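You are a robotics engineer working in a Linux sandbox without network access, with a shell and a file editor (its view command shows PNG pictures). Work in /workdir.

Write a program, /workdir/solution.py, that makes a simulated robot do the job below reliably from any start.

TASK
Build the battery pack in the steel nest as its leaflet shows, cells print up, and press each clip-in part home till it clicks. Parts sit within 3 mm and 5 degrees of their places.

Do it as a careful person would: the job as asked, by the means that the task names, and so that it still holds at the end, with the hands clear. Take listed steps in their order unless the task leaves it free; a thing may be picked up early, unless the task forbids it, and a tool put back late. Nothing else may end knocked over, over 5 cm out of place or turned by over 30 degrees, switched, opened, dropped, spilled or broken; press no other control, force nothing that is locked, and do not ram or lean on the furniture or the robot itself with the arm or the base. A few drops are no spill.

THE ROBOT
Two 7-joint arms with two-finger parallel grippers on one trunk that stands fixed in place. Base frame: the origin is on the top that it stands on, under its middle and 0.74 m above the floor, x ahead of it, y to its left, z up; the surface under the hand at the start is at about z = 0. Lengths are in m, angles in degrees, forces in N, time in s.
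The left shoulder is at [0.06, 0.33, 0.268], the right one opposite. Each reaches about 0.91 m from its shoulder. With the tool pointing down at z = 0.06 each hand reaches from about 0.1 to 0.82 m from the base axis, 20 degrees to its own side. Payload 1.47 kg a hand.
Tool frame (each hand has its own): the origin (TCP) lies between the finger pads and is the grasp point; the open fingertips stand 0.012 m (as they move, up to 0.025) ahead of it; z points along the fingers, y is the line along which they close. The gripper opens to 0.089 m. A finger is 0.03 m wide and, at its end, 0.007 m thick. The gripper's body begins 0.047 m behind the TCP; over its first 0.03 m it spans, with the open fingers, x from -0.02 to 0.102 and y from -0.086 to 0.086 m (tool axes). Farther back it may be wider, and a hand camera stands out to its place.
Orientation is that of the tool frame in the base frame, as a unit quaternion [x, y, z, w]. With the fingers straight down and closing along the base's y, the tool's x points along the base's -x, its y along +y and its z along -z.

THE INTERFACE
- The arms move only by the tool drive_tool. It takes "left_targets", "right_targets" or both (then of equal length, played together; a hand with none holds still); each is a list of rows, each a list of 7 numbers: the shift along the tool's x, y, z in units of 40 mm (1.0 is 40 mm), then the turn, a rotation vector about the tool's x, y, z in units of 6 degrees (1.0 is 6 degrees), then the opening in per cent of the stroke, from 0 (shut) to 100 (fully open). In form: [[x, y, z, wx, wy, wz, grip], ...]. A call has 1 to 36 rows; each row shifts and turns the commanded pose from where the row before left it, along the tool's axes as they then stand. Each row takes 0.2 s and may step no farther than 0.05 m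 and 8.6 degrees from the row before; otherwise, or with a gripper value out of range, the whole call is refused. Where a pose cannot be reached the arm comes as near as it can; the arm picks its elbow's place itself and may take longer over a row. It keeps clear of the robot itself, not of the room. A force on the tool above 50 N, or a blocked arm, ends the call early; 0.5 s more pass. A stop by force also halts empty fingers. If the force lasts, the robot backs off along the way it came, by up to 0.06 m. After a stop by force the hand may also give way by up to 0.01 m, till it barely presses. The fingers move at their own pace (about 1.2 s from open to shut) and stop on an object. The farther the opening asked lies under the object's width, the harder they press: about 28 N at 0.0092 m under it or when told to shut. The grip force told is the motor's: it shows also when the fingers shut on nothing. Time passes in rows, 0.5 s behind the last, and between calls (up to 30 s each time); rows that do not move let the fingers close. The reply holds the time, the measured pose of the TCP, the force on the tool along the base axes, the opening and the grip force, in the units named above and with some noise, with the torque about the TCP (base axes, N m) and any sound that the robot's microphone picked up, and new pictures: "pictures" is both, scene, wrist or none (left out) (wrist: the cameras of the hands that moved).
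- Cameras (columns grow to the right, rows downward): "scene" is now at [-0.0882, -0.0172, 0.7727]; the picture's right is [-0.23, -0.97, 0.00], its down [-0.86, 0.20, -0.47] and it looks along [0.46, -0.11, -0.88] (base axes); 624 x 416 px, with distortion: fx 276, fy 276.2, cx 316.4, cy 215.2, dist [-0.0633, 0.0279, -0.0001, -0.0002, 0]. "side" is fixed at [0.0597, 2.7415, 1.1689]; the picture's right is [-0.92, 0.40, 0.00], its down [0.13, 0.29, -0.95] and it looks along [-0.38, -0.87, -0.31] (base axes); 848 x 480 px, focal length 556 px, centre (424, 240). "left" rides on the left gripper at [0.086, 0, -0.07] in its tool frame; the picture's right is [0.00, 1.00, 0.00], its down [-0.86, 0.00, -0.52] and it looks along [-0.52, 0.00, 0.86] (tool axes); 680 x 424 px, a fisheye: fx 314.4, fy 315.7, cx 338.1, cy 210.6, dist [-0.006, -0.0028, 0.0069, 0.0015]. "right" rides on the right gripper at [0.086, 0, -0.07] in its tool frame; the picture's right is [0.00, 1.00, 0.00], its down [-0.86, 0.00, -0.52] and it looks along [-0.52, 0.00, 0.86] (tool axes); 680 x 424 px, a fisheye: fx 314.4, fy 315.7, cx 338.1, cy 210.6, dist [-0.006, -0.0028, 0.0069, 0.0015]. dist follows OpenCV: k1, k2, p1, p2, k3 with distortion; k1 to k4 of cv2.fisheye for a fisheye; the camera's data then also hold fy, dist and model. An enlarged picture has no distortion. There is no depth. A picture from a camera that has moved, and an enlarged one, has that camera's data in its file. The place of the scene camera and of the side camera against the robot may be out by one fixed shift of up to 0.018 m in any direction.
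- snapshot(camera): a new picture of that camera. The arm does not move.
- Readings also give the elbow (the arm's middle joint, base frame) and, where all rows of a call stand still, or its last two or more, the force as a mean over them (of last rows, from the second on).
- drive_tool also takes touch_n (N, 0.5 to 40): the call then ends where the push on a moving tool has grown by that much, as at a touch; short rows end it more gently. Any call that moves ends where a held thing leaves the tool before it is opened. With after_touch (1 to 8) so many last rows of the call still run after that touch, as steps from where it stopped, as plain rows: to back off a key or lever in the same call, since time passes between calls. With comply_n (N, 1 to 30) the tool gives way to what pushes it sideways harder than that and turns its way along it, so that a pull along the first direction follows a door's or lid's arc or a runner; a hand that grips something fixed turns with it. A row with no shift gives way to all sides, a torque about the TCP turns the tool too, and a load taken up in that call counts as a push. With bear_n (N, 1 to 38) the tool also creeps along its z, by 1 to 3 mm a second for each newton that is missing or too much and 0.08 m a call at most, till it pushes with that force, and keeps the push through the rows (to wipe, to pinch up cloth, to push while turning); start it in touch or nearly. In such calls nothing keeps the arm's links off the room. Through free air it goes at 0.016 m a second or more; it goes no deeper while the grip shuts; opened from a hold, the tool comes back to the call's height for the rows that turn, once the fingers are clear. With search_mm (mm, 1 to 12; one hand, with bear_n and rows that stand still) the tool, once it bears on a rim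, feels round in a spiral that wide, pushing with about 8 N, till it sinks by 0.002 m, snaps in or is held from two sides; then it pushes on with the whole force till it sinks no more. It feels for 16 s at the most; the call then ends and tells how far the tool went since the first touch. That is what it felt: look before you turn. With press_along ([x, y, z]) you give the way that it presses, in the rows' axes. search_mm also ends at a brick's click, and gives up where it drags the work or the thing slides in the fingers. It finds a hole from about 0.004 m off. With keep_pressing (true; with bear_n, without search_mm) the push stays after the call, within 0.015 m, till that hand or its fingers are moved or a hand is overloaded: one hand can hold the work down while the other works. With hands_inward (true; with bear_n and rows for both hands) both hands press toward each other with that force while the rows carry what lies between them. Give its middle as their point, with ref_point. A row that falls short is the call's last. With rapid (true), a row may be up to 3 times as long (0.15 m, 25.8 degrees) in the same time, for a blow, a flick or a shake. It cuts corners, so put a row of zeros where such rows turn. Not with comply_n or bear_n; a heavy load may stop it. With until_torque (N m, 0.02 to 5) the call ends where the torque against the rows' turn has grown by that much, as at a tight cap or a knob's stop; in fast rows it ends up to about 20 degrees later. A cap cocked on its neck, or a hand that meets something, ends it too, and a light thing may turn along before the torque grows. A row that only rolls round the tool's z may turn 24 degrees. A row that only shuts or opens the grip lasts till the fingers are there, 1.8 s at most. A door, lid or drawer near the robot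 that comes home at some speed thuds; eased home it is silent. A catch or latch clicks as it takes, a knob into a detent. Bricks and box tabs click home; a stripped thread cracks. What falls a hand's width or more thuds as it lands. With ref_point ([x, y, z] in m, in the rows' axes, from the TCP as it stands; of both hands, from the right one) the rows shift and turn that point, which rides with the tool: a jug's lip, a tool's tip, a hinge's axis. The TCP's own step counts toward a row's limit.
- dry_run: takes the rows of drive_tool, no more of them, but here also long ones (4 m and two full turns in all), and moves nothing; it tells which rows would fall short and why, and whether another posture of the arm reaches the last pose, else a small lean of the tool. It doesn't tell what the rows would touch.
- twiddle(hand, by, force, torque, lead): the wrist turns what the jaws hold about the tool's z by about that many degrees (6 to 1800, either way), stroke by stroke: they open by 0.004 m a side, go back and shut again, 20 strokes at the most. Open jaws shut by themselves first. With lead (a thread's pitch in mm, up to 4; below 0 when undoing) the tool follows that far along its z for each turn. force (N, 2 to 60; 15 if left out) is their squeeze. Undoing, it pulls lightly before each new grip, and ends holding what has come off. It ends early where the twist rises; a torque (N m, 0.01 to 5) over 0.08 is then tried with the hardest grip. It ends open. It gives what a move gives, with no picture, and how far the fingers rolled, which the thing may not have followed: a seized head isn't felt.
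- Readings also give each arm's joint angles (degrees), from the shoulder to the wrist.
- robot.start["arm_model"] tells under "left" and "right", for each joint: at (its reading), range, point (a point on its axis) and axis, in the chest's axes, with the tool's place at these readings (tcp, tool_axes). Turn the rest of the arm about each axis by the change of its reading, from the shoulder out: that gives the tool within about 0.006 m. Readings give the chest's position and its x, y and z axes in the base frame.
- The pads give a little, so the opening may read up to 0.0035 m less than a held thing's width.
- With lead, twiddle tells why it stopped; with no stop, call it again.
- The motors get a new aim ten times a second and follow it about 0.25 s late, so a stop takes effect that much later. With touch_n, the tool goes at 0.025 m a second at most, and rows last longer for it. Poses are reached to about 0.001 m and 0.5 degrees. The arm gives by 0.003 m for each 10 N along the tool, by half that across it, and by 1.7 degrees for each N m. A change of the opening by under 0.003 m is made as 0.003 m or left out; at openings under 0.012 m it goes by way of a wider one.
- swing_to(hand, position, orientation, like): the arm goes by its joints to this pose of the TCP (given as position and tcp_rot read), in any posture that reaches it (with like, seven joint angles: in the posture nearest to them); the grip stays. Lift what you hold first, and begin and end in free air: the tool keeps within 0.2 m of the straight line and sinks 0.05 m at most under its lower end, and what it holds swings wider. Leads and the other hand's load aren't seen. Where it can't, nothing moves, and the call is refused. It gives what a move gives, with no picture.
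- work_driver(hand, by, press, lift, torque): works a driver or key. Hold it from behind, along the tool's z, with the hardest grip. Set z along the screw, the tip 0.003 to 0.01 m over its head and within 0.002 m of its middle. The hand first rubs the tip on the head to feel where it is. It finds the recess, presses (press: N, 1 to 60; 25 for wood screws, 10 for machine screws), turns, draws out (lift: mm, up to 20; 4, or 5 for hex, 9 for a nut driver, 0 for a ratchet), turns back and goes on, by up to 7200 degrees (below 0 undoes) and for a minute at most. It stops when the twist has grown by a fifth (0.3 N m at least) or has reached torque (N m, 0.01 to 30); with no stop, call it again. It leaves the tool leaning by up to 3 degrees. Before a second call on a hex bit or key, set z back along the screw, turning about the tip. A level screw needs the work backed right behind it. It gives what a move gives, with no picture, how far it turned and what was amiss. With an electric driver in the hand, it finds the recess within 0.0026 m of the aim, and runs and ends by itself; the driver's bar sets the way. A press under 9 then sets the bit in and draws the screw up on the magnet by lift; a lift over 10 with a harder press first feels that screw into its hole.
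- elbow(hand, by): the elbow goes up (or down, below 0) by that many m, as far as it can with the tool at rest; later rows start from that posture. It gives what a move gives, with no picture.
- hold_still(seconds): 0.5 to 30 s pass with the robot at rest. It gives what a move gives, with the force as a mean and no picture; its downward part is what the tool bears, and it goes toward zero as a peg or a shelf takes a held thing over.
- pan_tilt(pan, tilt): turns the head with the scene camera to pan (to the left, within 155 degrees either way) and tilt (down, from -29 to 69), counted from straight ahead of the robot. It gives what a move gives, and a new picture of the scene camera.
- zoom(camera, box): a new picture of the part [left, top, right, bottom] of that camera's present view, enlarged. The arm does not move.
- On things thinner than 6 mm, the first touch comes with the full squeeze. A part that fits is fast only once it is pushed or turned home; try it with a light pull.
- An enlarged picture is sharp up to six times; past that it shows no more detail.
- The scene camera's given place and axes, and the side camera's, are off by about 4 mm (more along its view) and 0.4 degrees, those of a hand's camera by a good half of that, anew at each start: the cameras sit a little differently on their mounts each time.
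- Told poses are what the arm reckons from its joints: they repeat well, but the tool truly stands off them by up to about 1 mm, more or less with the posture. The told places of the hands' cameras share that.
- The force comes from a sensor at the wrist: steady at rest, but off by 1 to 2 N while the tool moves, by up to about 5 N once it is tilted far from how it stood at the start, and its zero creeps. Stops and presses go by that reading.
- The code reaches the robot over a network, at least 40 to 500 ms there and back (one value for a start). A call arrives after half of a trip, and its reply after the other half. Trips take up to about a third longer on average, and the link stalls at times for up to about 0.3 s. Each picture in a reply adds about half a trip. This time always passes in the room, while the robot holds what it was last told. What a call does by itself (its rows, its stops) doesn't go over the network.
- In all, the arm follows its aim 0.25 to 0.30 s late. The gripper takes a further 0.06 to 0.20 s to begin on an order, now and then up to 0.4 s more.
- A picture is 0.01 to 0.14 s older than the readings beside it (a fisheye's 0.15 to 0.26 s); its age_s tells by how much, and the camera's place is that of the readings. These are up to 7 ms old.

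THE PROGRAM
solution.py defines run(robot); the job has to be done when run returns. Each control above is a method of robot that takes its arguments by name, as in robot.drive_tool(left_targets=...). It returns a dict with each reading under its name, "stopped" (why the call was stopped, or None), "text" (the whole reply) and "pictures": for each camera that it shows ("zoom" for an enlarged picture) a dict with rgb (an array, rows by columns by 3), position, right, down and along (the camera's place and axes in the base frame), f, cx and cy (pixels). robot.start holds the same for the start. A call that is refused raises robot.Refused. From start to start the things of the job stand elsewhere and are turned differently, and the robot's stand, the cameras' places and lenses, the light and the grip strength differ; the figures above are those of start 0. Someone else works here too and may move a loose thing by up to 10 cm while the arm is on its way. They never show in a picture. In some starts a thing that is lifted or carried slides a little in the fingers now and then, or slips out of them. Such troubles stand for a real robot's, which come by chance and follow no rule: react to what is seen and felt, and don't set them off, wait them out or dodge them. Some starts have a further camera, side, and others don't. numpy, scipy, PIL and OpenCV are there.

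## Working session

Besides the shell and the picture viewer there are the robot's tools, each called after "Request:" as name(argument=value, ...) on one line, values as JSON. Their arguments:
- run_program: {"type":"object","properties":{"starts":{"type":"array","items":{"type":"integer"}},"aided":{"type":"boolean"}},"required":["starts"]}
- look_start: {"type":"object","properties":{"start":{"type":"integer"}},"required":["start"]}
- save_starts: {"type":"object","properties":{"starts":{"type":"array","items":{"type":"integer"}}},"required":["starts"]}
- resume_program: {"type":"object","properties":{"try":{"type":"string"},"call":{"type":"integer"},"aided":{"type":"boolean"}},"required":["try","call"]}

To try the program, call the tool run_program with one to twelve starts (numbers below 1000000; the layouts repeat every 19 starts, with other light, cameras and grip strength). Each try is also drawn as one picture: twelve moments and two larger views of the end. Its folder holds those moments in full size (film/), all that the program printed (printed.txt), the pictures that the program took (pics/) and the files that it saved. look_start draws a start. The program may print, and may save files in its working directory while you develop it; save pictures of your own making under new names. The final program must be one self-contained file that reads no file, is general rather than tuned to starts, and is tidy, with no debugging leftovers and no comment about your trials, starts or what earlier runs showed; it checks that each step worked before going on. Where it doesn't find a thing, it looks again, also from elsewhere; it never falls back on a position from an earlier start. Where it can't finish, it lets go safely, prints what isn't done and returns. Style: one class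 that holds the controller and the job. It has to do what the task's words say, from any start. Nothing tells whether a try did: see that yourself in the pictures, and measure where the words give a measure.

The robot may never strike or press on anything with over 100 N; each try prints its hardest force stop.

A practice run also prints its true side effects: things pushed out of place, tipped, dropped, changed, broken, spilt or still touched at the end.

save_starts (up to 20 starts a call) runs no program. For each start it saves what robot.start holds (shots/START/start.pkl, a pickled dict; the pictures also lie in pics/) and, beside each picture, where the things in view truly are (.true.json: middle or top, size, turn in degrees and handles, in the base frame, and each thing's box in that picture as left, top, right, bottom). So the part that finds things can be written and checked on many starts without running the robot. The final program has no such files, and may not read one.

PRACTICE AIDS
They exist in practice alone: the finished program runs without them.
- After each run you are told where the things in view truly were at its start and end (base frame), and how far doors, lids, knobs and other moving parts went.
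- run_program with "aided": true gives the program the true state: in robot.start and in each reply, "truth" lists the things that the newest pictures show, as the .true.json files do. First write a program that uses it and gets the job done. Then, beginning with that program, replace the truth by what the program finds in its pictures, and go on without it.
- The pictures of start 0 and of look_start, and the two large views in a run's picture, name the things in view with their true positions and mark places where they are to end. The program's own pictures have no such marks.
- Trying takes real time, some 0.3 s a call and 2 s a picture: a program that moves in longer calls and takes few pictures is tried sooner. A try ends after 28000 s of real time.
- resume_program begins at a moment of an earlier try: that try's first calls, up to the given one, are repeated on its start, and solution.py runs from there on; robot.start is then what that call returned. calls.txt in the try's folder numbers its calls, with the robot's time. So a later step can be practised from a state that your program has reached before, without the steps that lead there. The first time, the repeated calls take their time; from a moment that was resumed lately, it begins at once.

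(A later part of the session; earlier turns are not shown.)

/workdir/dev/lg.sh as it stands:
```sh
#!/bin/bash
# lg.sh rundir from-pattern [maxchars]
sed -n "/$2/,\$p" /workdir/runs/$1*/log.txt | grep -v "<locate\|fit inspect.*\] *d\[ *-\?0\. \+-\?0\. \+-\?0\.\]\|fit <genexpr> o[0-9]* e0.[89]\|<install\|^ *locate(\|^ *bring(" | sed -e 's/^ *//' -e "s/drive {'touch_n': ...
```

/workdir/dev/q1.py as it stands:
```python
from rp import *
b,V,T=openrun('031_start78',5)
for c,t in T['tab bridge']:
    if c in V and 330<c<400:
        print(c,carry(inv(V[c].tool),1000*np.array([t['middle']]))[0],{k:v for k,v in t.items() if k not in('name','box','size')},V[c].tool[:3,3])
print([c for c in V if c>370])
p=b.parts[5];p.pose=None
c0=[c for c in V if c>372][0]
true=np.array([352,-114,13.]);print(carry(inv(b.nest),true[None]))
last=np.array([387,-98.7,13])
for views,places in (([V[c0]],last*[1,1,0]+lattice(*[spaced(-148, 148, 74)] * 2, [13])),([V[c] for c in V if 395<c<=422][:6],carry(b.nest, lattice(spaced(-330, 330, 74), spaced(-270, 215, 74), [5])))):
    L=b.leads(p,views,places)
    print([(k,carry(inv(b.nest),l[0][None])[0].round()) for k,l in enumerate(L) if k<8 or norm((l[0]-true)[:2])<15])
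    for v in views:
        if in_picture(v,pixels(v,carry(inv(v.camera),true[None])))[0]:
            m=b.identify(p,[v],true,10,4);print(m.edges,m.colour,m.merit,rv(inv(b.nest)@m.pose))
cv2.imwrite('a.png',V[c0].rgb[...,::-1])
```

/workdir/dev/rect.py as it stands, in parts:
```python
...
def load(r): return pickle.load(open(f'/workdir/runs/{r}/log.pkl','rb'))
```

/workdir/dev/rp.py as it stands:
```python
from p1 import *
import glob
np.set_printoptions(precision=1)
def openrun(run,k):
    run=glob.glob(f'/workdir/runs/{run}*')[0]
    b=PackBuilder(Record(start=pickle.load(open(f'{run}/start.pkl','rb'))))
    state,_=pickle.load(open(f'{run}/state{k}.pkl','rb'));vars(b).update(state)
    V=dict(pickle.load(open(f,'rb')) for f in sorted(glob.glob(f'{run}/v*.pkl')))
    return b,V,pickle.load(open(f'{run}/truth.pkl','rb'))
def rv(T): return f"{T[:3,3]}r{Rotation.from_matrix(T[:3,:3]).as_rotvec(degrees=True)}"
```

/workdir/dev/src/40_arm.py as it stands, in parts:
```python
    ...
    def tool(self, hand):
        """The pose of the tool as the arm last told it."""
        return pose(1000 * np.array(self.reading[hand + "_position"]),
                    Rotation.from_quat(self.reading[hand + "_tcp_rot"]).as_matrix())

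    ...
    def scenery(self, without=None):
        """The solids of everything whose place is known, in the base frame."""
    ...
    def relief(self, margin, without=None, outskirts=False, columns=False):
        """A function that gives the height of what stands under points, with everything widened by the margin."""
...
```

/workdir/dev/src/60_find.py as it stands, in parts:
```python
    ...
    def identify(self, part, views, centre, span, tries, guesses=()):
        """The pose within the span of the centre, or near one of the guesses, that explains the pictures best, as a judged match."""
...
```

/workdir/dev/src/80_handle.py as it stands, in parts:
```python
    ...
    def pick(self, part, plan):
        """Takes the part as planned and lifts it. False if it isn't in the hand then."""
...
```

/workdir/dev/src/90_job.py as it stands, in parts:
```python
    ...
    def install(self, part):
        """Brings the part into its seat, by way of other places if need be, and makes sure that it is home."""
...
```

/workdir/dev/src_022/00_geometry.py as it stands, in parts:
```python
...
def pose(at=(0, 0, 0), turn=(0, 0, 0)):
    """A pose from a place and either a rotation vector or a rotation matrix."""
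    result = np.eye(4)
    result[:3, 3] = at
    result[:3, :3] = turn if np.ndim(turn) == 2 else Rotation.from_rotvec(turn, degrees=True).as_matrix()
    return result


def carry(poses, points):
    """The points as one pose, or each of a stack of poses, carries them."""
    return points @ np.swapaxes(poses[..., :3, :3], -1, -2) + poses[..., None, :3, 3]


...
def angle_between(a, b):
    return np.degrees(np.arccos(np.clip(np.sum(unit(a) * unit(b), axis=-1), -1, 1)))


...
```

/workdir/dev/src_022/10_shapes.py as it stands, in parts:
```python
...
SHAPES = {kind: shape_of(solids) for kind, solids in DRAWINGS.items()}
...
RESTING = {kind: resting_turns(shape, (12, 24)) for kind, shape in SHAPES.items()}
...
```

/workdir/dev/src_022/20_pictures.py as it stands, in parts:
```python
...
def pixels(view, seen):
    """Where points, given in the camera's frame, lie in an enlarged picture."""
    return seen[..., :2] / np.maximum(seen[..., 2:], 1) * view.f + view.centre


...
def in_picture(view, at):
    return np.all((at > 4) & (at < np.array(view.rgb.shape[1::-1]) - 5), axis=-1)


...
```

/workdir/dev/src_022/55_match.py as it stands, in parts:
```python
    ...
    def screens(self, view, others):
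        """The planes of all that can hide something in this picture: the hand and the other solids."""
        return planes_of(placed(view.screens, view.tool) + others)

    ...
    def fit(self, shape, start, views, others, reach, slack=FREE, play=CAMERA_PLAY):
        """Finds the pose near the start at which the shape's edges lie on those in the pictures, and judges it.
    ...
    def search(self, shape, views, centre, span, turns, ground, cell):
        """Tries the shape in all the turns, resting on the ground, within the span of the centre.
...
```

```bash
cd /workdir/dev; sed -i "s/t\['middle'\]/t['centre']/; s/'box','size')/'box','size','centre','foot_top_z')/" q1.py; python q1.py
```

```text
331 [  5.2  -0.4 102.5] {'yaw': -135.0, 'tilt': 90} [ 281.7 -327.   106.9]
337 [-29.7   0.8  48.2] {'yaw': -135.0, 'tilt': 90} [ 248.7 -326.    65.1]
345 [-6.1  0.4 29.8] {'yaw': 50.0, 'tilt': 90} [ 248.3 -326.1   66. ]
349 [-7.3 -0.  31.2] {'yaw': -90.0, 'tilt': 4} [ 270.2 -125.9   96.3]
351 [-7.3 -0.  31.2] {'yaw': -90.0, 'tilt': 4} [ 270.2 -125.9   96.3]
355 [-6.1  0.2 32.7] {'yaw': -90.0, 'tilt': 2} [ 270.2 -125.2   97.8]
357 [-6.1  0.2 32.7] {'yaw': -90.0, 'tilt': 2} [ 270.2 -125.2   97.8]
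361 [-5.  -0.  32.3] {'yaw': -90.0, 'tilt': 0} [ 270.  -120.    98.2]
363 [-5.  -0.1 32.3] {'yaw': -90.0, 'tilt': 0} [ 269.9 -120.    98.2]
367 [-6.3  0.2 33. ] {'yaw': 30.0, 'tilt': 62} [374.9 -76.   49.1]
376 [  3.9 -43.5  45.1] {'yaw': -1.0, 'tilt': 90} [ 399.  -119.8   54.2]
382 [-60.  -25.8 329.1] {'yaw': -1.0, 'tilt': 90} [ 323.1 -139.8  346.3]
386 [ 32.5 -40.  120.8] {'yaw': -1.0, 'tilt': 90} [ 318.1 -140.4  137.1]
390 [ 46.4   8.5 132.7] {'yaw': -1.0, 'tilt': 90} [ 275.5 -112.6  131.2]
395 [-29.9 -20.7 137.4] {'yaw': -1.0, 'tilt': 90} [ 272.5 -115.5  130.8]
399 [311.4 -38.3 316.6] {'yaw': -1.0, 'tilt': 90} [170.2 124.2 343. ]
[376, 382, 386, 390, 395, 399, 403, 407, 411, 415, 420, 424, 428, 432, 436, 440, 444, 448, 452, 456, 460, 464, 468, 472, 476, 480, 484, 488, 492, 496, 500, 504, 508, 512, 516, 520, 524, 528, 532, 536, 541, 545]
[[33.9 82.2  6.4]]
[(0, array([100., 111.,  13.])), (1, array([161.,  45.,  15.]))]
[(0, array([251., 100.,  11.])), (1, array([31., 42., 33.])), (2, array([-29.,  42.,  33.])), (3, array([85.,  4., 25.])), (4, array([-74.,  16.,  57.])), (5, array([251., 108.,  15.])), (6, array([269., -70.,   7.])), (7, array([32., 43., 27.]))]
0.726454791852769 0.676601718413458 0.9580304447085997 [43.9 75.3 11.8]r[-58.9 -76.1  -2.7]
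```

```bash
cd /workdir/dev; cat > q2.py <<'E'
from rp import *
b,V,T=openrun('031_start78',5)
p=b.parts[5];p.pose=None
true=np.array([352,-114,13.]);ims=[]
shape=SHAPES[p.kind];ground=b.relief(0,without=p,columns=True);turns=RESTING[p.kind];turns=turns[np.abs(turns[:, 2, :3]).max(1) > 0.99]
for c,v in V.items():
    at=pixels(v,carry(inv(v.camera),true[None]))
    if c>380 and in_picture(v,at)[0] and norm(v.camera[:3,3]-true)>300:
        s,ps=b.search(shape,[v],true,10,turns,ground,1.5)
        s2,ps2=b.search(shape,[v],true+[-20,0,0],38,turns,ground,1.5)
        m=b.identify(p,[v],true,10,4)
        print(c,v.rgb.shape,round(s[0],2),round(s2[0],2),carry(inv(b.nest)@ps2[0],shape.middle[None])[0],f'{m.edges:.2f} {m.colour:.2f} {m.merit:.2f}',carry(inv(b.nest)@m.pose,shape.middle[None])[0])
        x,y=np.int32(at[0]);im=np.pad(v.rgb,((110,110),(110,110),(0,0)))[y:y+220,x:x+220];ims.append(cv2.resize(im,None,fx=1.5,fy=1.5))
cv2.imwrite('a.png',np.hstack(ims[:4])[...,::-1])
E
python q2.py
```

```text
382 (680, 680, 3) 0.7 0.81 [35.4 39.7 33. ] 0.77 0.63 1.00 [35.  83.  13.9]
407 (680, 680, 3) 0.67 0.8 [30.9 42.7 33. ] 0.73 0.68 0.96 [35.  82.7 10.5]
444 (680, 680, 3) 0.68 0.75 [-5.1 41.1 33. ] 0.70 0.66 1.05 [33.7 82.  10.8]
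448 (680, 680, 3) 0.78 0.79 [39.9 90.7 26.5] 0.77 1.00 1.19 [35.8 82.9 13.8]
456 (680, 680, 3) 0.66 0.65 [33.9 32.2 33. ] 0.76 0.65 1.02 [34.2 82.3  7.9]
480 (680, 680, 3) 0.69 0.81 [30.9 42.7 33. ] 0.62 0.69 0.76 [34.5 86.  13.2]
516 (680, 680, 3) 0.62 0.63 [20.4 54.7 26.5] 0.72 0.72 1.04 [28.1 88.2 15. ]
520 (680, 680, 3) 0.59 0.66 [32.4 56.2 26.5] 0.69 0.65 0.98 [31.4 88.8 15.7]
524 (680, 680, 3) 0.66 0.69 [ 47.4 101.2  26.5] 0.81 0.82 1.09 [41.  91.1 10.5]
```

View /workdir/dev/a.png

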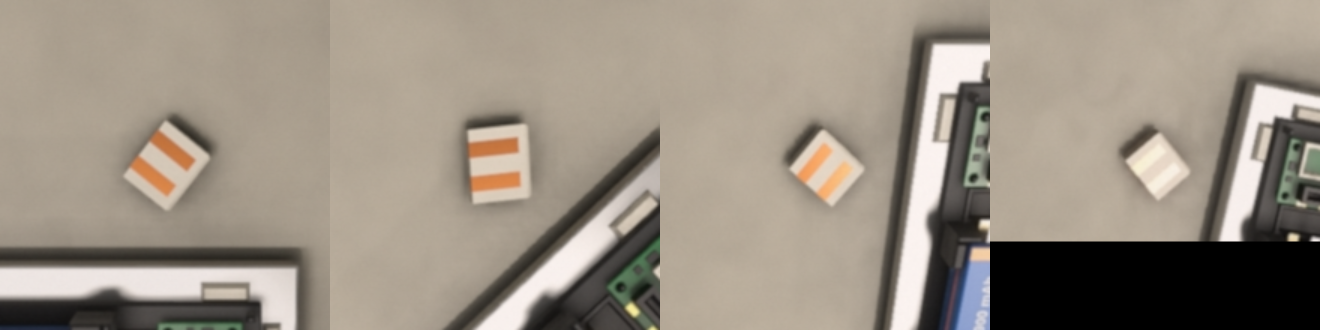

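```bash
cd /workdir/dev; cat > q3.py <<'E'
from rp import *
b,V,T=openrun('031_start78',5)
p=b.parts[5];p.pose=None
true=np.array([352,-114,13.]);shape=SHAPES[p.kind]
vs=[V[c] for c in V if c>380 and in_picture(V[c],pixels(V[c],carry(inv(V[c].camera),true[None])))[0]]
vs.sort(key=lambda v:-v.f/norm(v.camera[:3,3]-true));print([round(v.f/norm(v.camera[:3,3]-true),1) for v in vs])
best=None
for yaw in (0,180):
  st=pose(true,(yaw-1)*Z)@pose(turn=90*Y)@pose(-shape.middle)
  for y2 in (0,90):
    s=pose(true,y2*Z)@pose(-true)@st
    m=b.fit(shape,s,vs[:4],b.scenery(),3,(3,3,1,2,2,2));print(yaw,y2,m.edges,carry(m.pose,shape.middle[None]))
    if best is None or m.edges>best.edges: best=m
ims=[]
for v in best.views:
    zz,yy=np.meshgrid(np.arange(-4,28,.1),np.arange(-16,16,.1))
    at=pixels(v,carry(inv(v.camera)@best.pose,np.dstack([0*zz-5.1,yy,zz]))).astype(np.float32)
    im=cv2.remap(v.rgb,at[...,0],at[...,1],cv2.INTER_CUBIC)
    for k in range(0,320,20): im[:6,k]=(255,0,0) if k!=40 else (0,0,255);im[k,:6]=(255,0,0) if k!=160 else (0,0,255)
    ims.append(im)
cv2.imwrite('a.png',np.hstack(ims)[...,::-1])
E
python q3.py; ./lg.sh 031_start80 "^install(fuse" 30000 | grep -v "^#[0-9]* dry\|^pick(" | cut -c1-150 | head -64
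```

```text
[np.float64(7.9), np.float64(7.3), np.float64(7.1), np.float64(6.7), np.float64(6.1), np.float64(1.6), np.float64(1.6), np.float64(1.6), np.float64(1.3), np.float64(1.2), np.float64(1.2), np.float64(1.1), np.float64(1.0), np.float64(1.0)]
0 0 0.11487086496744403 [[ 352.5 -112.6   12.6]]
0 90 0.11011117646141427 [[ 351.6 -113.6   12.2]]
180 0 0.10236580711285091 [[ 352.5 -114.7   12.6]]
180 90 0.09870733126525244 [[ 351.5 -113.3   12.1]]
install(fuse) @486 t1251
identify o063 e0.82 c0.93 ev0.76 st3 [232.3 227.2 -5.]r[125.6 -4. 124.] mk-0.0
best_plan(fuse) -> right rough cost15.4 w19.0 lean20/20 tip[3.8 -14.6 9.2]
#495 drive {} p[457.7 -324.1 92.2] F[-0.1 -0.7 -1.1] gap25.6 g0 
fit pick o064 e0.76 c0.92 ev0.51 st1 [233. 228.5 -4.6]r[125. -4.7 124.9] d[1.3 -0.7 1.]
#503 t2.5 p[503.2 -323. 29.] F[0. -0.7 -0.4] gap25.6 g0 TOUCH 
feel(right) -> 2.84
#505 drive {} p[504.4 -322.7 29.1] F[0.1 -0.5 -0.4] gap18.3 g16 
<measure_load -> True [15. 9.2 22.6]r[58.6 83.7 -83.7]
<measure_load -> True [15. 9.2 22.6]r[58.6 83.7 -83.7]
#512 t4 p[382.2 -139.4 36.8] F[0.5 0. 0.3] gap18.3 g16 TOUCH 
feel(right) -> 1.78
identify o065 e0.86 c0.98 ev0.82 st1 [68.3 119. 2.5]r[-2.6 -89.4 -3.] mk-0.0
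best_plan(fuse) -> right holder cost9.3 w19.0 lean60/30 tip[11.5 0. 9.2]
#524 drive {} p[388.7 -149.3 100.7] F[0.1 -0.5 -0.3] gap26.0 g0 
fit pick o066 e0.85 c1.00 ev0.72 st1 [68.8 119.4 3.2]r[-2.8 -90.1 -2.8] d[0.4 -0.4 0.8]
#531 t2.5 p[390.9 -119.4 33.6] F[-0.3 -0.6 1.] gap25.6 g0 TOUCH 
feel(right) -> 2.23
#533 drive {} p[391.5 -119.2 33.6] F[0. -0.6 1.] gap18.8 g16 
<measure_load -> True [-5.1 0.3 37.8]r[172.7 0.8 -49.9]
fit sight o068 e0.88 c1.00 ev1.15 st1 [250. 25.7 1.4]r[-0. -0.1 -0.1] d[0.7 0. 1.4]
<measure_load -> True [-4.9 0.3 37.6]r[172.7 1.2 -49.9]
#546 t4 p[295.1 -305.6 37.2] F[0. -0.2 0.5] gap18.8 g16 TOUCH 
feel(right) -> 0.39
identify o070 e0.79 c0.99 ev0.40 st0 [249.7 25.1 1.4]r[1. 1.1 -179.7] mk-0.0
best_plan(fuse) -> right SEAT cost3.2 w19.0 lean10/10 tip[11.2 0. 14.8]
#559 drive {} p[312. -298.1 100.8] F[0.2 -0.2 0.] gap26.0 g0 
fit pick o071 e0.91 c0.99 ev0.53 st0 [249.7 25.3 0.7]r[0.1 -0. -179.8] d[0.4 -0. -0.6]
#566 t2.5 p[295.1 -322.8 45.4] F[0.7 -0.3 -0.4] gap26.0 g0 
#568 drive {} p[295.2 -322.8 45.5] F[0.7 -0.2 -0.2] gap18.8 g16 
<measure_load -> True [-14.8 -0. 37.7]r[179.4 0.3 14.5]
fit sight o073 e0.82 c0.78 ev1.93 st1 [-0.7 0.7 15.9]r[-0. 0.1 -0.] d[0.7 0.7 0.9]
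<measure_load -> True [-14.7 -0. 37.6]r[179.3 0.2 14.4]
#580 t4 p[270.9 -110.4 81.2] F[0.6 -0.7 -1.3] gap18.8 g16 TOUCH 
feel(right) -> 5.10
#581 drive {} p[271.2 -110.2 81.2] F[0.1 -1.1 2.2] gap18.8 g17 
#582 drive {} p[271.2 -110. 81.] F[-0.4 -3.2 7.4] gap18.8 g16 
#583 drive {} p[271.2 -109.5 80.3] F[-2.3 -1.7 11.7] gap18.8 g16 
#584 drive {} p[271.3 -109.3 79.9] F[-3.4 -0.7 13.8] gap18.8 g16 
#585 drive {} p[271.3 -108.9 79.] F[-3.3 -2.4 17.6] gap18.8 g16 
#586 drive {} p[271.2 -109. 78.9] F[-3.6 -2.5 22.5] gap18.8 g17 
#587 drive {} p[271.2 -109.1 78.8] F[-2.6 -1.2 23.7] gap18.8 g17 
#588 drive {} p[271.2 -109. 78.8] F[-3.5 -1.9 26.3] gap18.8 g16 
inspect(fuse) @591 t1485
fit inspect o075 e0.78 c0.89 ev0.53 st9 [38.7 0.4 34.6]r[-0.2 -7.7 -0.2]
<inspect -> None [-0.3 0.4 5.]r[-0.2 -7.7 -0.2] off2.8,5.3
identify o076 e0.80 c0.97 ev0.46 st0 [38.1 0.8 35.3]r[-11.2 1.6 179.3] mk-0.0
best_plan(fuse) -> right SEAT cost2.5 w19.0 lean3/10 tip[11.2 0. 14.8]
#609 drive {} p[262.1 -112.5 141.1] F[0.4 -0.3 -0.9] gap26.0 g0 
fit pick o077 e0.87 c0.94 ev0.58 st0 [37.8 0.7 35.9]r[-11.3 1.2 179.2] d[-0.1 0.3 -0.5]
#616 t2.5 p[271.8 -106.7 79.9] F[0.2 -0.5 -0.2] gap26.0 g0 
#618 drive {} p[271.5 -106.7 79.9] F[0.7 -0.6 -0.3] gap18.8 g16 
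<measure_load -> True [-13.4 0.2 37.1]r[-179. -0.6 -16.]
fit sight o079 e0.44 c0.51 ev0.50 st4 [-2.8 2.2 17.7]r[0. -0. -0.] d[2.2 2.8 2.7]
fit sight o080 e0.31 c0.15 ev0.04 st3 [-2.1 6.2 15.9]r[-0. -0. 0.7] d[6.2 2.1 0.9]
fit sight o081 e0.19 c0.08 ev-0.58 st3 [-1.8 -5.1 16.3]r[-0. -0. 0.2] d[-5.1 1.8 1.3]
<sight -> None
<bring -> False
put_away() @633 t1545
fit sight o082 e0.87 c0.95 ev1.59 st0 [249.5 25.2 0.4]r[-0.1 0. 0.1] d[0.2 0.5 0.4]
<measure_load -> True [-13.7 0.1 37.2]r[-178.6 -1.1 -16.9]
#642 t4 p[295. -323.1 46.7] F[0.5 -0.5 -0.1] gap18.8 g16 TOUCH 
feel(right) -> 1.03
identify o084 e0.76 c0.99 ev0.35 st0 [249.8 25.7 1.2]r[0.6 -1.6 1.] mk-0.0
```

View /workdir/dev/a.png

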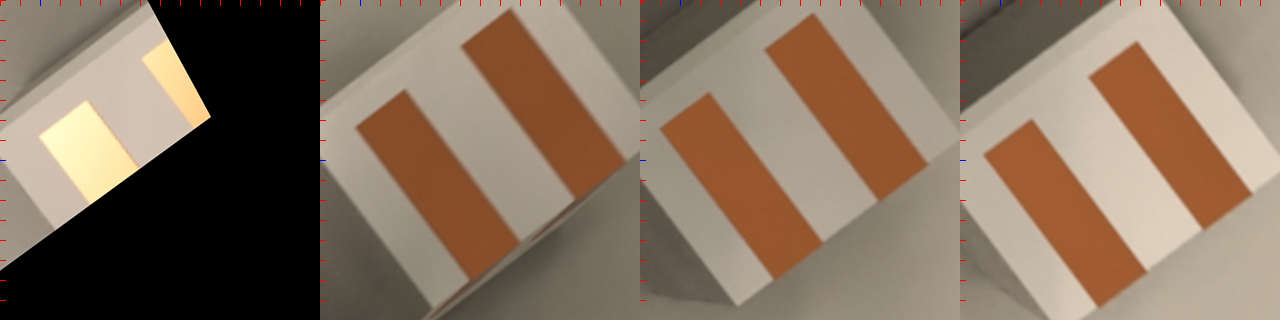

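```bash
cd /workdir/dev; cat > st3.py <<'E'
import glob,re,sys
for f in sorted(sum([glob.glob(f'/workdir/runs/{p}*/log.txt') for p in sys.argv[1:]],[])):
    s=open(f).read()
    if 'install(fuse' not in s: continue
    s=s[s.index('install(fuse'):].split('install(cover')[0];out='';on=False;p0=None
    for l in s.split('\n'):
        l=re.sub(r' +',' ',l.strip()).replace('[ ','[')
        if l.startswith('best_plan'):
            on='SEAT' in l
            if on: out+='\n  '+l[l.index('lean'):]
        if not on: continue
        if 'measure_load' in l: p0=None;hold=l.split('True')[-1]
        m=re.match(r"#\d+ drive (\{.*\}) p\[(.*?)\] F\[(.*?)\](.*)",l)
        if m and ("touch_n': 4" in m[1] or "touch_n': 3.0" in m[1]): p0=list(map(float,m[2].split()));out+=f'\n    '+('held'+hold if '4' in m[1] else 'press')+':'
        elif m and p0 and m[1]=='{}':
            p=list(map(float,m[2].split()));F=list(map(float,m[3].split()))
            out+=f" {p[2]-p0[2]:.1f}/{F[2]:.0f}"+('SNAP' if 'snap' in l else '')
        if l.startswith('feel') and p0: out+=l.split('>')[1]+'|'
        if l.startswith('<inspect'): out+=' => '+l[17:];p0=None
        if l.startswith(('pick(','identify')): p0=None
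    print(f.split('/')[3],out[:900])
E
python st3.py 031
```

```text
031_start58 
  lean10/10 tip[11.2 0. 14.8]
    held [-12.7 0.1 36.7]r[179.6 0.3 5.8]: 5.88| -0.1/3 -0.4/7 -1.2/12 -1.3/16 -1.3/21 -1.4/26 -1.4/24 -1.4/25 -1.4/28
    held [-12.7 0.1 36.7]r[179.6 0.3 5.8]: 4.88| 0.0/5 -0.1/9 -0.4/15 -0.4/19 -0.5/23 -0.5/28
    held [-12.7 0.1 36.7]r[179.6 0.3 5.8]: 5.70| -0.1/3 -0.4/7 -1.0/12 -1.0/17 -1.1/21 -1.2/25 -1.2/24 -1.2/25 -1.2/28
    held [-12.7 0.1 36.7]r[179.6 0.3 5.8]: 4.99| -0.1/5 -0.3/10 -0.4/14 -0.5/19 -0.4/24 -0.4/25 -0.4/26 -0.4/29
    held [-12.7 0.1 36.7]r[179.6 0.3 5.8]: 5.01| 0.0/4 -0.1/8 -0.3/14 -0.4/18 -0.4/23 -0.4/27 -0.4/25 -0.4/26 -0.4/26 -0.4/29
    held [-12.7 0.1 36.7]r[179.6 0.3 5.8]: 5.92| 0.2/2 -0.5/6 -0.9/10 -1.2/15 -1.2/19 -1.3/23 -1.3/25 -1.3/27 => [0.5 -0.6 6.1]r[-0. -0. 0.8] off0.9,6.1
    press: 8.50| -0.2/5 -0.4/9 -0.8/12 -1.8/14 -2.2/17 -3.0/20 -5.8/18SNAP => [0.6 0.2 0.8]r[1.5 -1.5 0.4] off0.6,1.2
031_start59 
  lean10/10 tip[11.2 0. 14.8]
    held [-15. -0.1 37.2]r[179.2 -0.4 13.1]: 4.48| -0.1/5 -0.5/8 -1.5/12 -1.6/20 -1.7/24 -1.7/25 -1.7/27 -1.7/26 -1.8/27 -1.8/29 => [-1.1 0.5 5.4]r[-0.5 -2. -0.2] off1.9,5.5
    press: 8.36| -0.3/5 -0.7/9 -1.1/12 -1.6/16 -5.3/14SNAP => [-0.5 0.5 0.8]r[0.1 -1.4 -0.5] off1.1,0.9
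031_start62 
  lean15/15 tip[-11.2 0. 13.8]
    held [-14.2 -0. 34.8]r[0.1 165.1 -0.1]: 6.05| -0.5/5 -0.7/9 -1.4/10 -1.9/17 -2.2/22 -2.3/28 => [-0.4 -0.2 4.6]r[0.2 0.7 -0.1] off0.5,4.6
    press: 7.51| -0.1/5 -0.2/9 -0.6/12 -0.9/13 -4.2/12SNAP -4.4/16 => [-0.4 0.3 0.7]r[0. -0. -0.1] off0.5,0.7
031_start65 
  lean10/10 tip[11.2 0. 14.8]
    held [-14.6 0. 36. ]r[178.6 0. 17.9]: 4.38| -0.5/5 -0.7/10 -0.7/15 -0.8/18 -0.8/22 -0.9/26 -1.0/28 -1.0/29 => [-0.3 0.7 5.9]r[0.3 -6.8 -0.2] off2.6,6.2
    press: 9.18| -0.3/5 -1.1/8 -2.1/10 -4.8/10SNAP -5.6/13 -5.6/19 => [-0.3 0.7 0.8]r[0.5 -3.5 -0.4] off1.6,1.0
031_start76 
  lean10/10 tip[-11.2 0. 14.8]
    held [-13.9 -0.1 36.2]r[0.8 168. 0.4]: 6.23| -0.4/3 -0.6/8 -1.3/13 -2.2/15 -2.6/20 -2.7/21 -2.8/25 -2.8/28 => [0.2 0.5 4.5]r[0. -5.5 -0.1] off1.7,4.7
    press: 7.33| -0.1/5 -0.3/9 -0.7/12 -0.8/16 -1.2/20 -4.4/17SNAP => [0.1 0.6 0.9]r[1.1 -2.3 -0.4] off0.8,1.1
031_start80 
  lean10/10 tip[11.2 0. 14.8]
    held [-14.7 -0. 37.6]r[179.3 0.2 14.4]: 5.10| 0.0/2 -0.2/7 -0.9/12 -1.3/14 -2.2/18 -2.3/22 -2.4/24 -2.4/26 => [-0.3 0.4 5. ]r[-0.2 -7.7 -0.2] off2.8,5.3
  lean3/10 tip[11.2 0. 14.8]
    held [-13.7 0.1 37.2]r[-178.6 -1.1 -16.9]: 1.03|
  lean5/5 tip[-11.6 0. 14.7]
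    held [13. 0.1 37.5]r[179.5 0. -8.8]:
  lean10/10 tip[-11.2 0. 14.8]
    held [-14. -0.2 38. ]r[0.6 172.8 0.2]: 5.25| 0.0/6 -3.9/1 -5.5/1
  lean20/20 tip[-12.6 0. 15.4]
    held [16.3 -0. 35.2]r[-177.7 0. 28.1]: 0.17|
  lean15/15 tip[-11.2 0. 13.8]
  lean55/55 tip[5.3 0. 22.6]
    held [-22.6 -0.1 35.5]r[161.4 0.8 79.5]:
  lean25/25 tip[-14.3 0. 16.3]
    held [-19. 0.1 31.2]r[-0.3 152.9 -0.3]: 1.44|
  lean35/35 tip[-13.6 0. 21.2]
    press: 52.70|
  lean0/0 tip[10. 0. 14.9]
    held [11.1 -0. 37.8]r[0. -174.3 -0.1]:
031_start81 
  lean15/15 tip[11.2 0. 13.8]
    held [-16.4 -0.2 34.1]r[177.2 -0.8 31.6]: 8.50| -0.8/4 -1.9/9 -2.2/14 -3.7/16 -4.5/21 -4.7/25 -4.8/28 => [-0.3 0.6 3.8]r[0.2 0. -0.5] off0.7,3.8
    press: 6.47| -0.1/6 -0.3/11 -0.5/16 -0.7/19 -3.5/16SNAP => [-0.2 0.4 0.5]r[-0.4 -0.7 -0.3] off0.7,0.6
031_start83 
  lean10/10 tip[11.2 0. 14.8]
    held [-13.8 -0.2 36.2]r[179.1 -0.6 14.1]: 5.76| -0.2/5 -0.4/7 -1.1/11 -2.0/14 -2.1/19 -2.2/23 -2.3/27 => [-0.4 0.7 5. ]r[0.4 -2.4 -0.1] off1.3,5.2
    press: 7.77| -0.2/5 -0.3/10 -0.5/12 -1.2/14 -1.6/19 -4.8/17SNAP => [-0.3 0.7 0.7]r[0.8 -1.1 -0.3] off0.9,0.9
031_start85 
  lean10/10 tip[-11.2 0. 14.8]
    held [-13.6 -0. 37.3]r[0.2 170.8 -0. ]: 5.66| -0.3/6 -0.5/8 -2.1/11 -2.9/13 -3.0/17 -3.1/22 -3.2/27 -3.2/29 => [0.4 0.5 3.6]r[-0.6 1.1 -0.4] off1.1,3.7
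    press: 5.54| -0.2/6 -1.3/9 -2.5/9SNAP -2.9/12 -3.0/18 => [0.4 0.5 0.6]r[-0.2 2.1 -0.6] off1.3,0.7
031_start86 
  lean10/10 tip[11.2 0. 14.8]
    held [-14.7 -0. 38.3]r[179. -0.1 13.6]: 4.83| -0.1/5 -1.0/7 -2.0/9 -2.4/12 -2.5/18 -2.4/23 -2.5/27 -2.5/25 -2.5/26 -2.5/25 -2.5/28 => [-0.4 -0.3 4.2]r[-0.7 -5.1 0.3] off2.2,4.5
    press: 7.63| -0.2/4 -0.5/8 -0.8/12 -2.9/12SNAP -4.1/13 => [-0.3 0.1 0.6]r[0.1 -2.9 -0.1] off1.3,0.8
031_start87 
  lean5/5 tip[-9.6 0. 14.5]
    held [11.5 -0. 39.2]r[178.9 -0.6 -14.5]: 5.74| -0.4/5 -0.8/8 -1.9/10 -3.0/13 -3.8/15 -4.0/21 -4.2/25 -4.3/28 => [-0.2 -0.4 3.2]r[-1.7 0.2 -0.9] off0.5,3.5
    press: 6.84| -0.2/5 -0.5/10 -1.5/12 -2.9/11SNAP -3.2/15 => [-0.1 0.5 0.5]r[0.1 -1.2 -0.9] off0.9,0.5
```

```bash
cd /workdir/dev; cat > st4.py <<'E'
import glob,pickle,sys,re
for f in sorted(sum([glob.glob(f'/workdir/runs/{p}*/truth.pkl') for p in sys.argv[1:]],[])):
    T=pickle.load(open(f,'rb'));s=open(f.replace('truth.pkl','log.txt')).read()
    calls=[int(c) for c in re.findall(r'inspect\(fuse\) @(\d+)',s)]
    print(f.split('/')[3],{k[-5:]:v[-1][1].get('tilt') for k,v in T.items() if k in('fuse','tab bridge','terminal block','protection board','pack cover','terminal cap') and v[-1][1].get('tilt')},
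      [next(((t.get('tilt'),t['foot_top_z'][1]) for c,t in T['fuse'] if c>k),None) for k in calls])
E
python st4.py 031 022; for s in 58 59 85 86; do echo == $s; grep -n "^install" ../runs/031_start$s/log.txt | sed 's/.*install//; s/ t.*//' | tr '\n' ' '; done
```

```text
022_start57 {} [(2, 0.061), (1, 0.057)]
022_start58 {'fuse': 1, 'l cap': 15} [(13, 0.062), (25, 0.059)]
022_start59 {'fuse': 1} [(80, 0.061), (2, 0.062), (1, 0.056)]
022_start62 {'ridge': 90, 'block': 75, 'fuse': 90, 'l cap': 21} []
022_start63 {'fuse': 1} [(3, 0.061), (1, 0.057)]
022_start65 {'ridge': 90, 'block': 90, 'fuse': 90} []
022_start66 {'fuse': 1} [(3, 0.062), (2, 0.057)]
022_start69 {} [(1, 0.062), (0, 0.056)]
022_start70 {} [(1, 0.06), (0, 0.056)]
022_start72 {'fuse': 1} [(2, 0.062), (2, 0.056)]
022_start74 {} [(1, 0.062), (1, 0.056)]
022_start75 {} [(1, 0.062), (1, 0.056)]
031_start58 {'fuse': 1} [(0, 0.062), (1, 0.057)]
031_start59 {'fuse': 1} [(5, 0.061), (2, 0.056)]
031_start62 {} [(0, 0.06), (0, 0.056)]
031_start65 {'fuse': 2} [(7, 0.062), (4, 0.056)]
031_start76 {'fuse': 1} [(6, 0.06), (2, 0.057)]
031_start78 {'ridge': 90, 'block': 90, 'fuse': 90} []
031_start80 {'board': 20, 'ridge': 20, 'block': 90, 'fuse': 5} [(7, 0.061)]
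031_start81 {} [(0, 0.059), (1, 0.056)]
031_start83 {} [(2, 0.061), (1, 0.056)]
031_start85 {'fuse': 1} [(1, 0.059), (2, 0.056)]
031_start86 {'fuse': 2} [(5, 0.06), (3, 0.056)]
031_start87 {} [(2, 0.059), (1, 0.056)]
== 58
(chassis) @44 (protection board) @87 (cell) @149 (spacer pad) @205 (cell) @246 (tab bridge) @288 (terminal block) @421 (fuse) @493 (cover) @704 (terminal cap) @768 == 59
(chassis) @83 (protection board) @200 (cell) @262 (spacer pad) @318 (cell) @359 (tab bridge) @401 (terminal block) @462 (fuse) @616 (cover) @748 (terminal cap) @811 == 85
(chassis) @234 (protection board) @275 (cell) @342 (spacer pad) @383 (cell) @451 (tab bridge) @492 (terminal block) @604 (fuse) @679 (cover) @792 (terminal cap) @854 == 86
(chassis) @82 (protection board) @123 (cell) @185 (spacer pad) @241 (cell) @321 (tab bridge) @399 (terminal block) @567 (fuse) @721 (cover) @956 (terminal cap) @1037 
```

```bash
cd /workdir/dev; cat > q4.py <<'E'
from rp import *
import re,collections,sys
NAME={'chassis':'pack chassis','cell':'pack cell','cover':'pack cover'}
cases=[]
for run in sorted(glob.glob('/workdir/runs/031*')):
    T=pickle.load(open(run+'/truth.pkl','rb'));L=[l.strip() for l in open(run+'/log.txt')]
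    vs=sorted(int(f[-8:-4]) for f in glob.glob(run+'/v*.pkl'));ms=[]
    for l in L:
        m=re.match(r'best_plan\((.*)\) -> (\w+) (\w+) cost\S+ w(\S+)',l)
        if m: kind,hand,mode,width=m[1],m[2],m[3],float(m[4]);ms.append(None)
        m=re.match(r'(pick|put_away|inspect|locate|bring)\(.*@(\d+)',l)
        if m and m[1]=='pick': c0=int(m[2]);loaded=None;prior=None
        m=re.match(r'<measure_load -> True \[(.*?)\]r\[(.*?)\]',l)
        if m and mode!='rough':
            P=pose(np.array(m[1].split(),float),np.array(m[2].split(),float))
            if loaded is None:
                loaded=[]
                for c in vs:
                    if c0+8<c<c0+80:
                        v=pickle.load(open(f'{run}/v{c:04d}.pkl','rb'))[1]
                        gap=2*(v.screens[0].corners[:,1].min()+.1)
                        if gap>width+3: break
                        if len(v.screens)==9: loaded.append((c,v,gap))
                        else: pass
                loaded=[x for x in loaded if angle_between(x[1].camera[:3,2],carry(x[1].tool@P,SHAPES[kind].middle[None])[0]-x[1].camera[:3,3])<9]
                loaded=[x for k,x in enumerate(loaded) if k+1==len(loaded) or loaded[k+1][0]!=x[0]+2]
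            if loaded:
                c,v,gap=loaded.pop(0)
                mid=carry(v.tool@P,SHAPES[kind].middle[None])[0]
                ts=[t for cc,t in T[NAME.get(kind,kind)] if cc==c]
                if ts:
                    t=min(ts,key=lambda t:norm(1000*np.array(t['centre'])-mid))
                    cases.append(Record(run=run[-2:],dir=run,c=c,kind=kind,P=P,prior=prior,width=width,gap=gap,hand=hand,t=t,err=v.tool[:3,:3].T@(mid-1000*np.array(t['centre'])),tilt=angle_between((v.tool@P)[:3,2],Z)-t.get('tilt',0)))
            prior=P
pickle.dump(cases,open('inhand.pkl','wb'))
by=collections.defaultdict(list)
for x in cases: by[x.kind].append(x)
for k,v in by.items():
    e=np.array([x.err for x in v]);print(k,len(v),np.median(e,0),e.std(0),'tilt sd',np.std([x.tilt for x in v]).round(1),[(x.run,x.c,x.err.round(1).tolist(),round(x.tilt)) for x in v if norm(x.err-np.median(e,0))>1.8 or abs(x.tilt)>4][:9])
E
python q4.py
```

```text
cell 5 [-0.2  0.2  0.5] [0.3 0.2 0.2] tilt sd 0.4 []
terminal block 8 [0.  0.3 0.3] [0.4 0.3 0.6] tilt sd 1.5 [('59', 562, [-0.7, 0.4, -0.9], 5)]
tab bridge 6 [-0.4  0.2  0.6] [0.1 0.2 0.5] tilt sd 3.5 [('80', 336, [-0.4, 0.1, 0.8], 8), ('80', 340, [-0.4, -0.0, 1.4], 7)]
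terminal cap 8 [-0.1 -0.   0. ] [0.5 0.7 0.4] tilt sd 1.5 [('81', 725, [-0.3, 1.8, 0.1], 0)]
fuse 8 [-0.4  0.2  0.7] [0.6 0.5 0.5] tilt sd 0.7 []
cover 8 [-0.6 -0.3  0.6] [1.5 0.4 0.6] tilt sd 0.5 [('86', 989, [-5.1, 0.2, 2.1], 2)]
```

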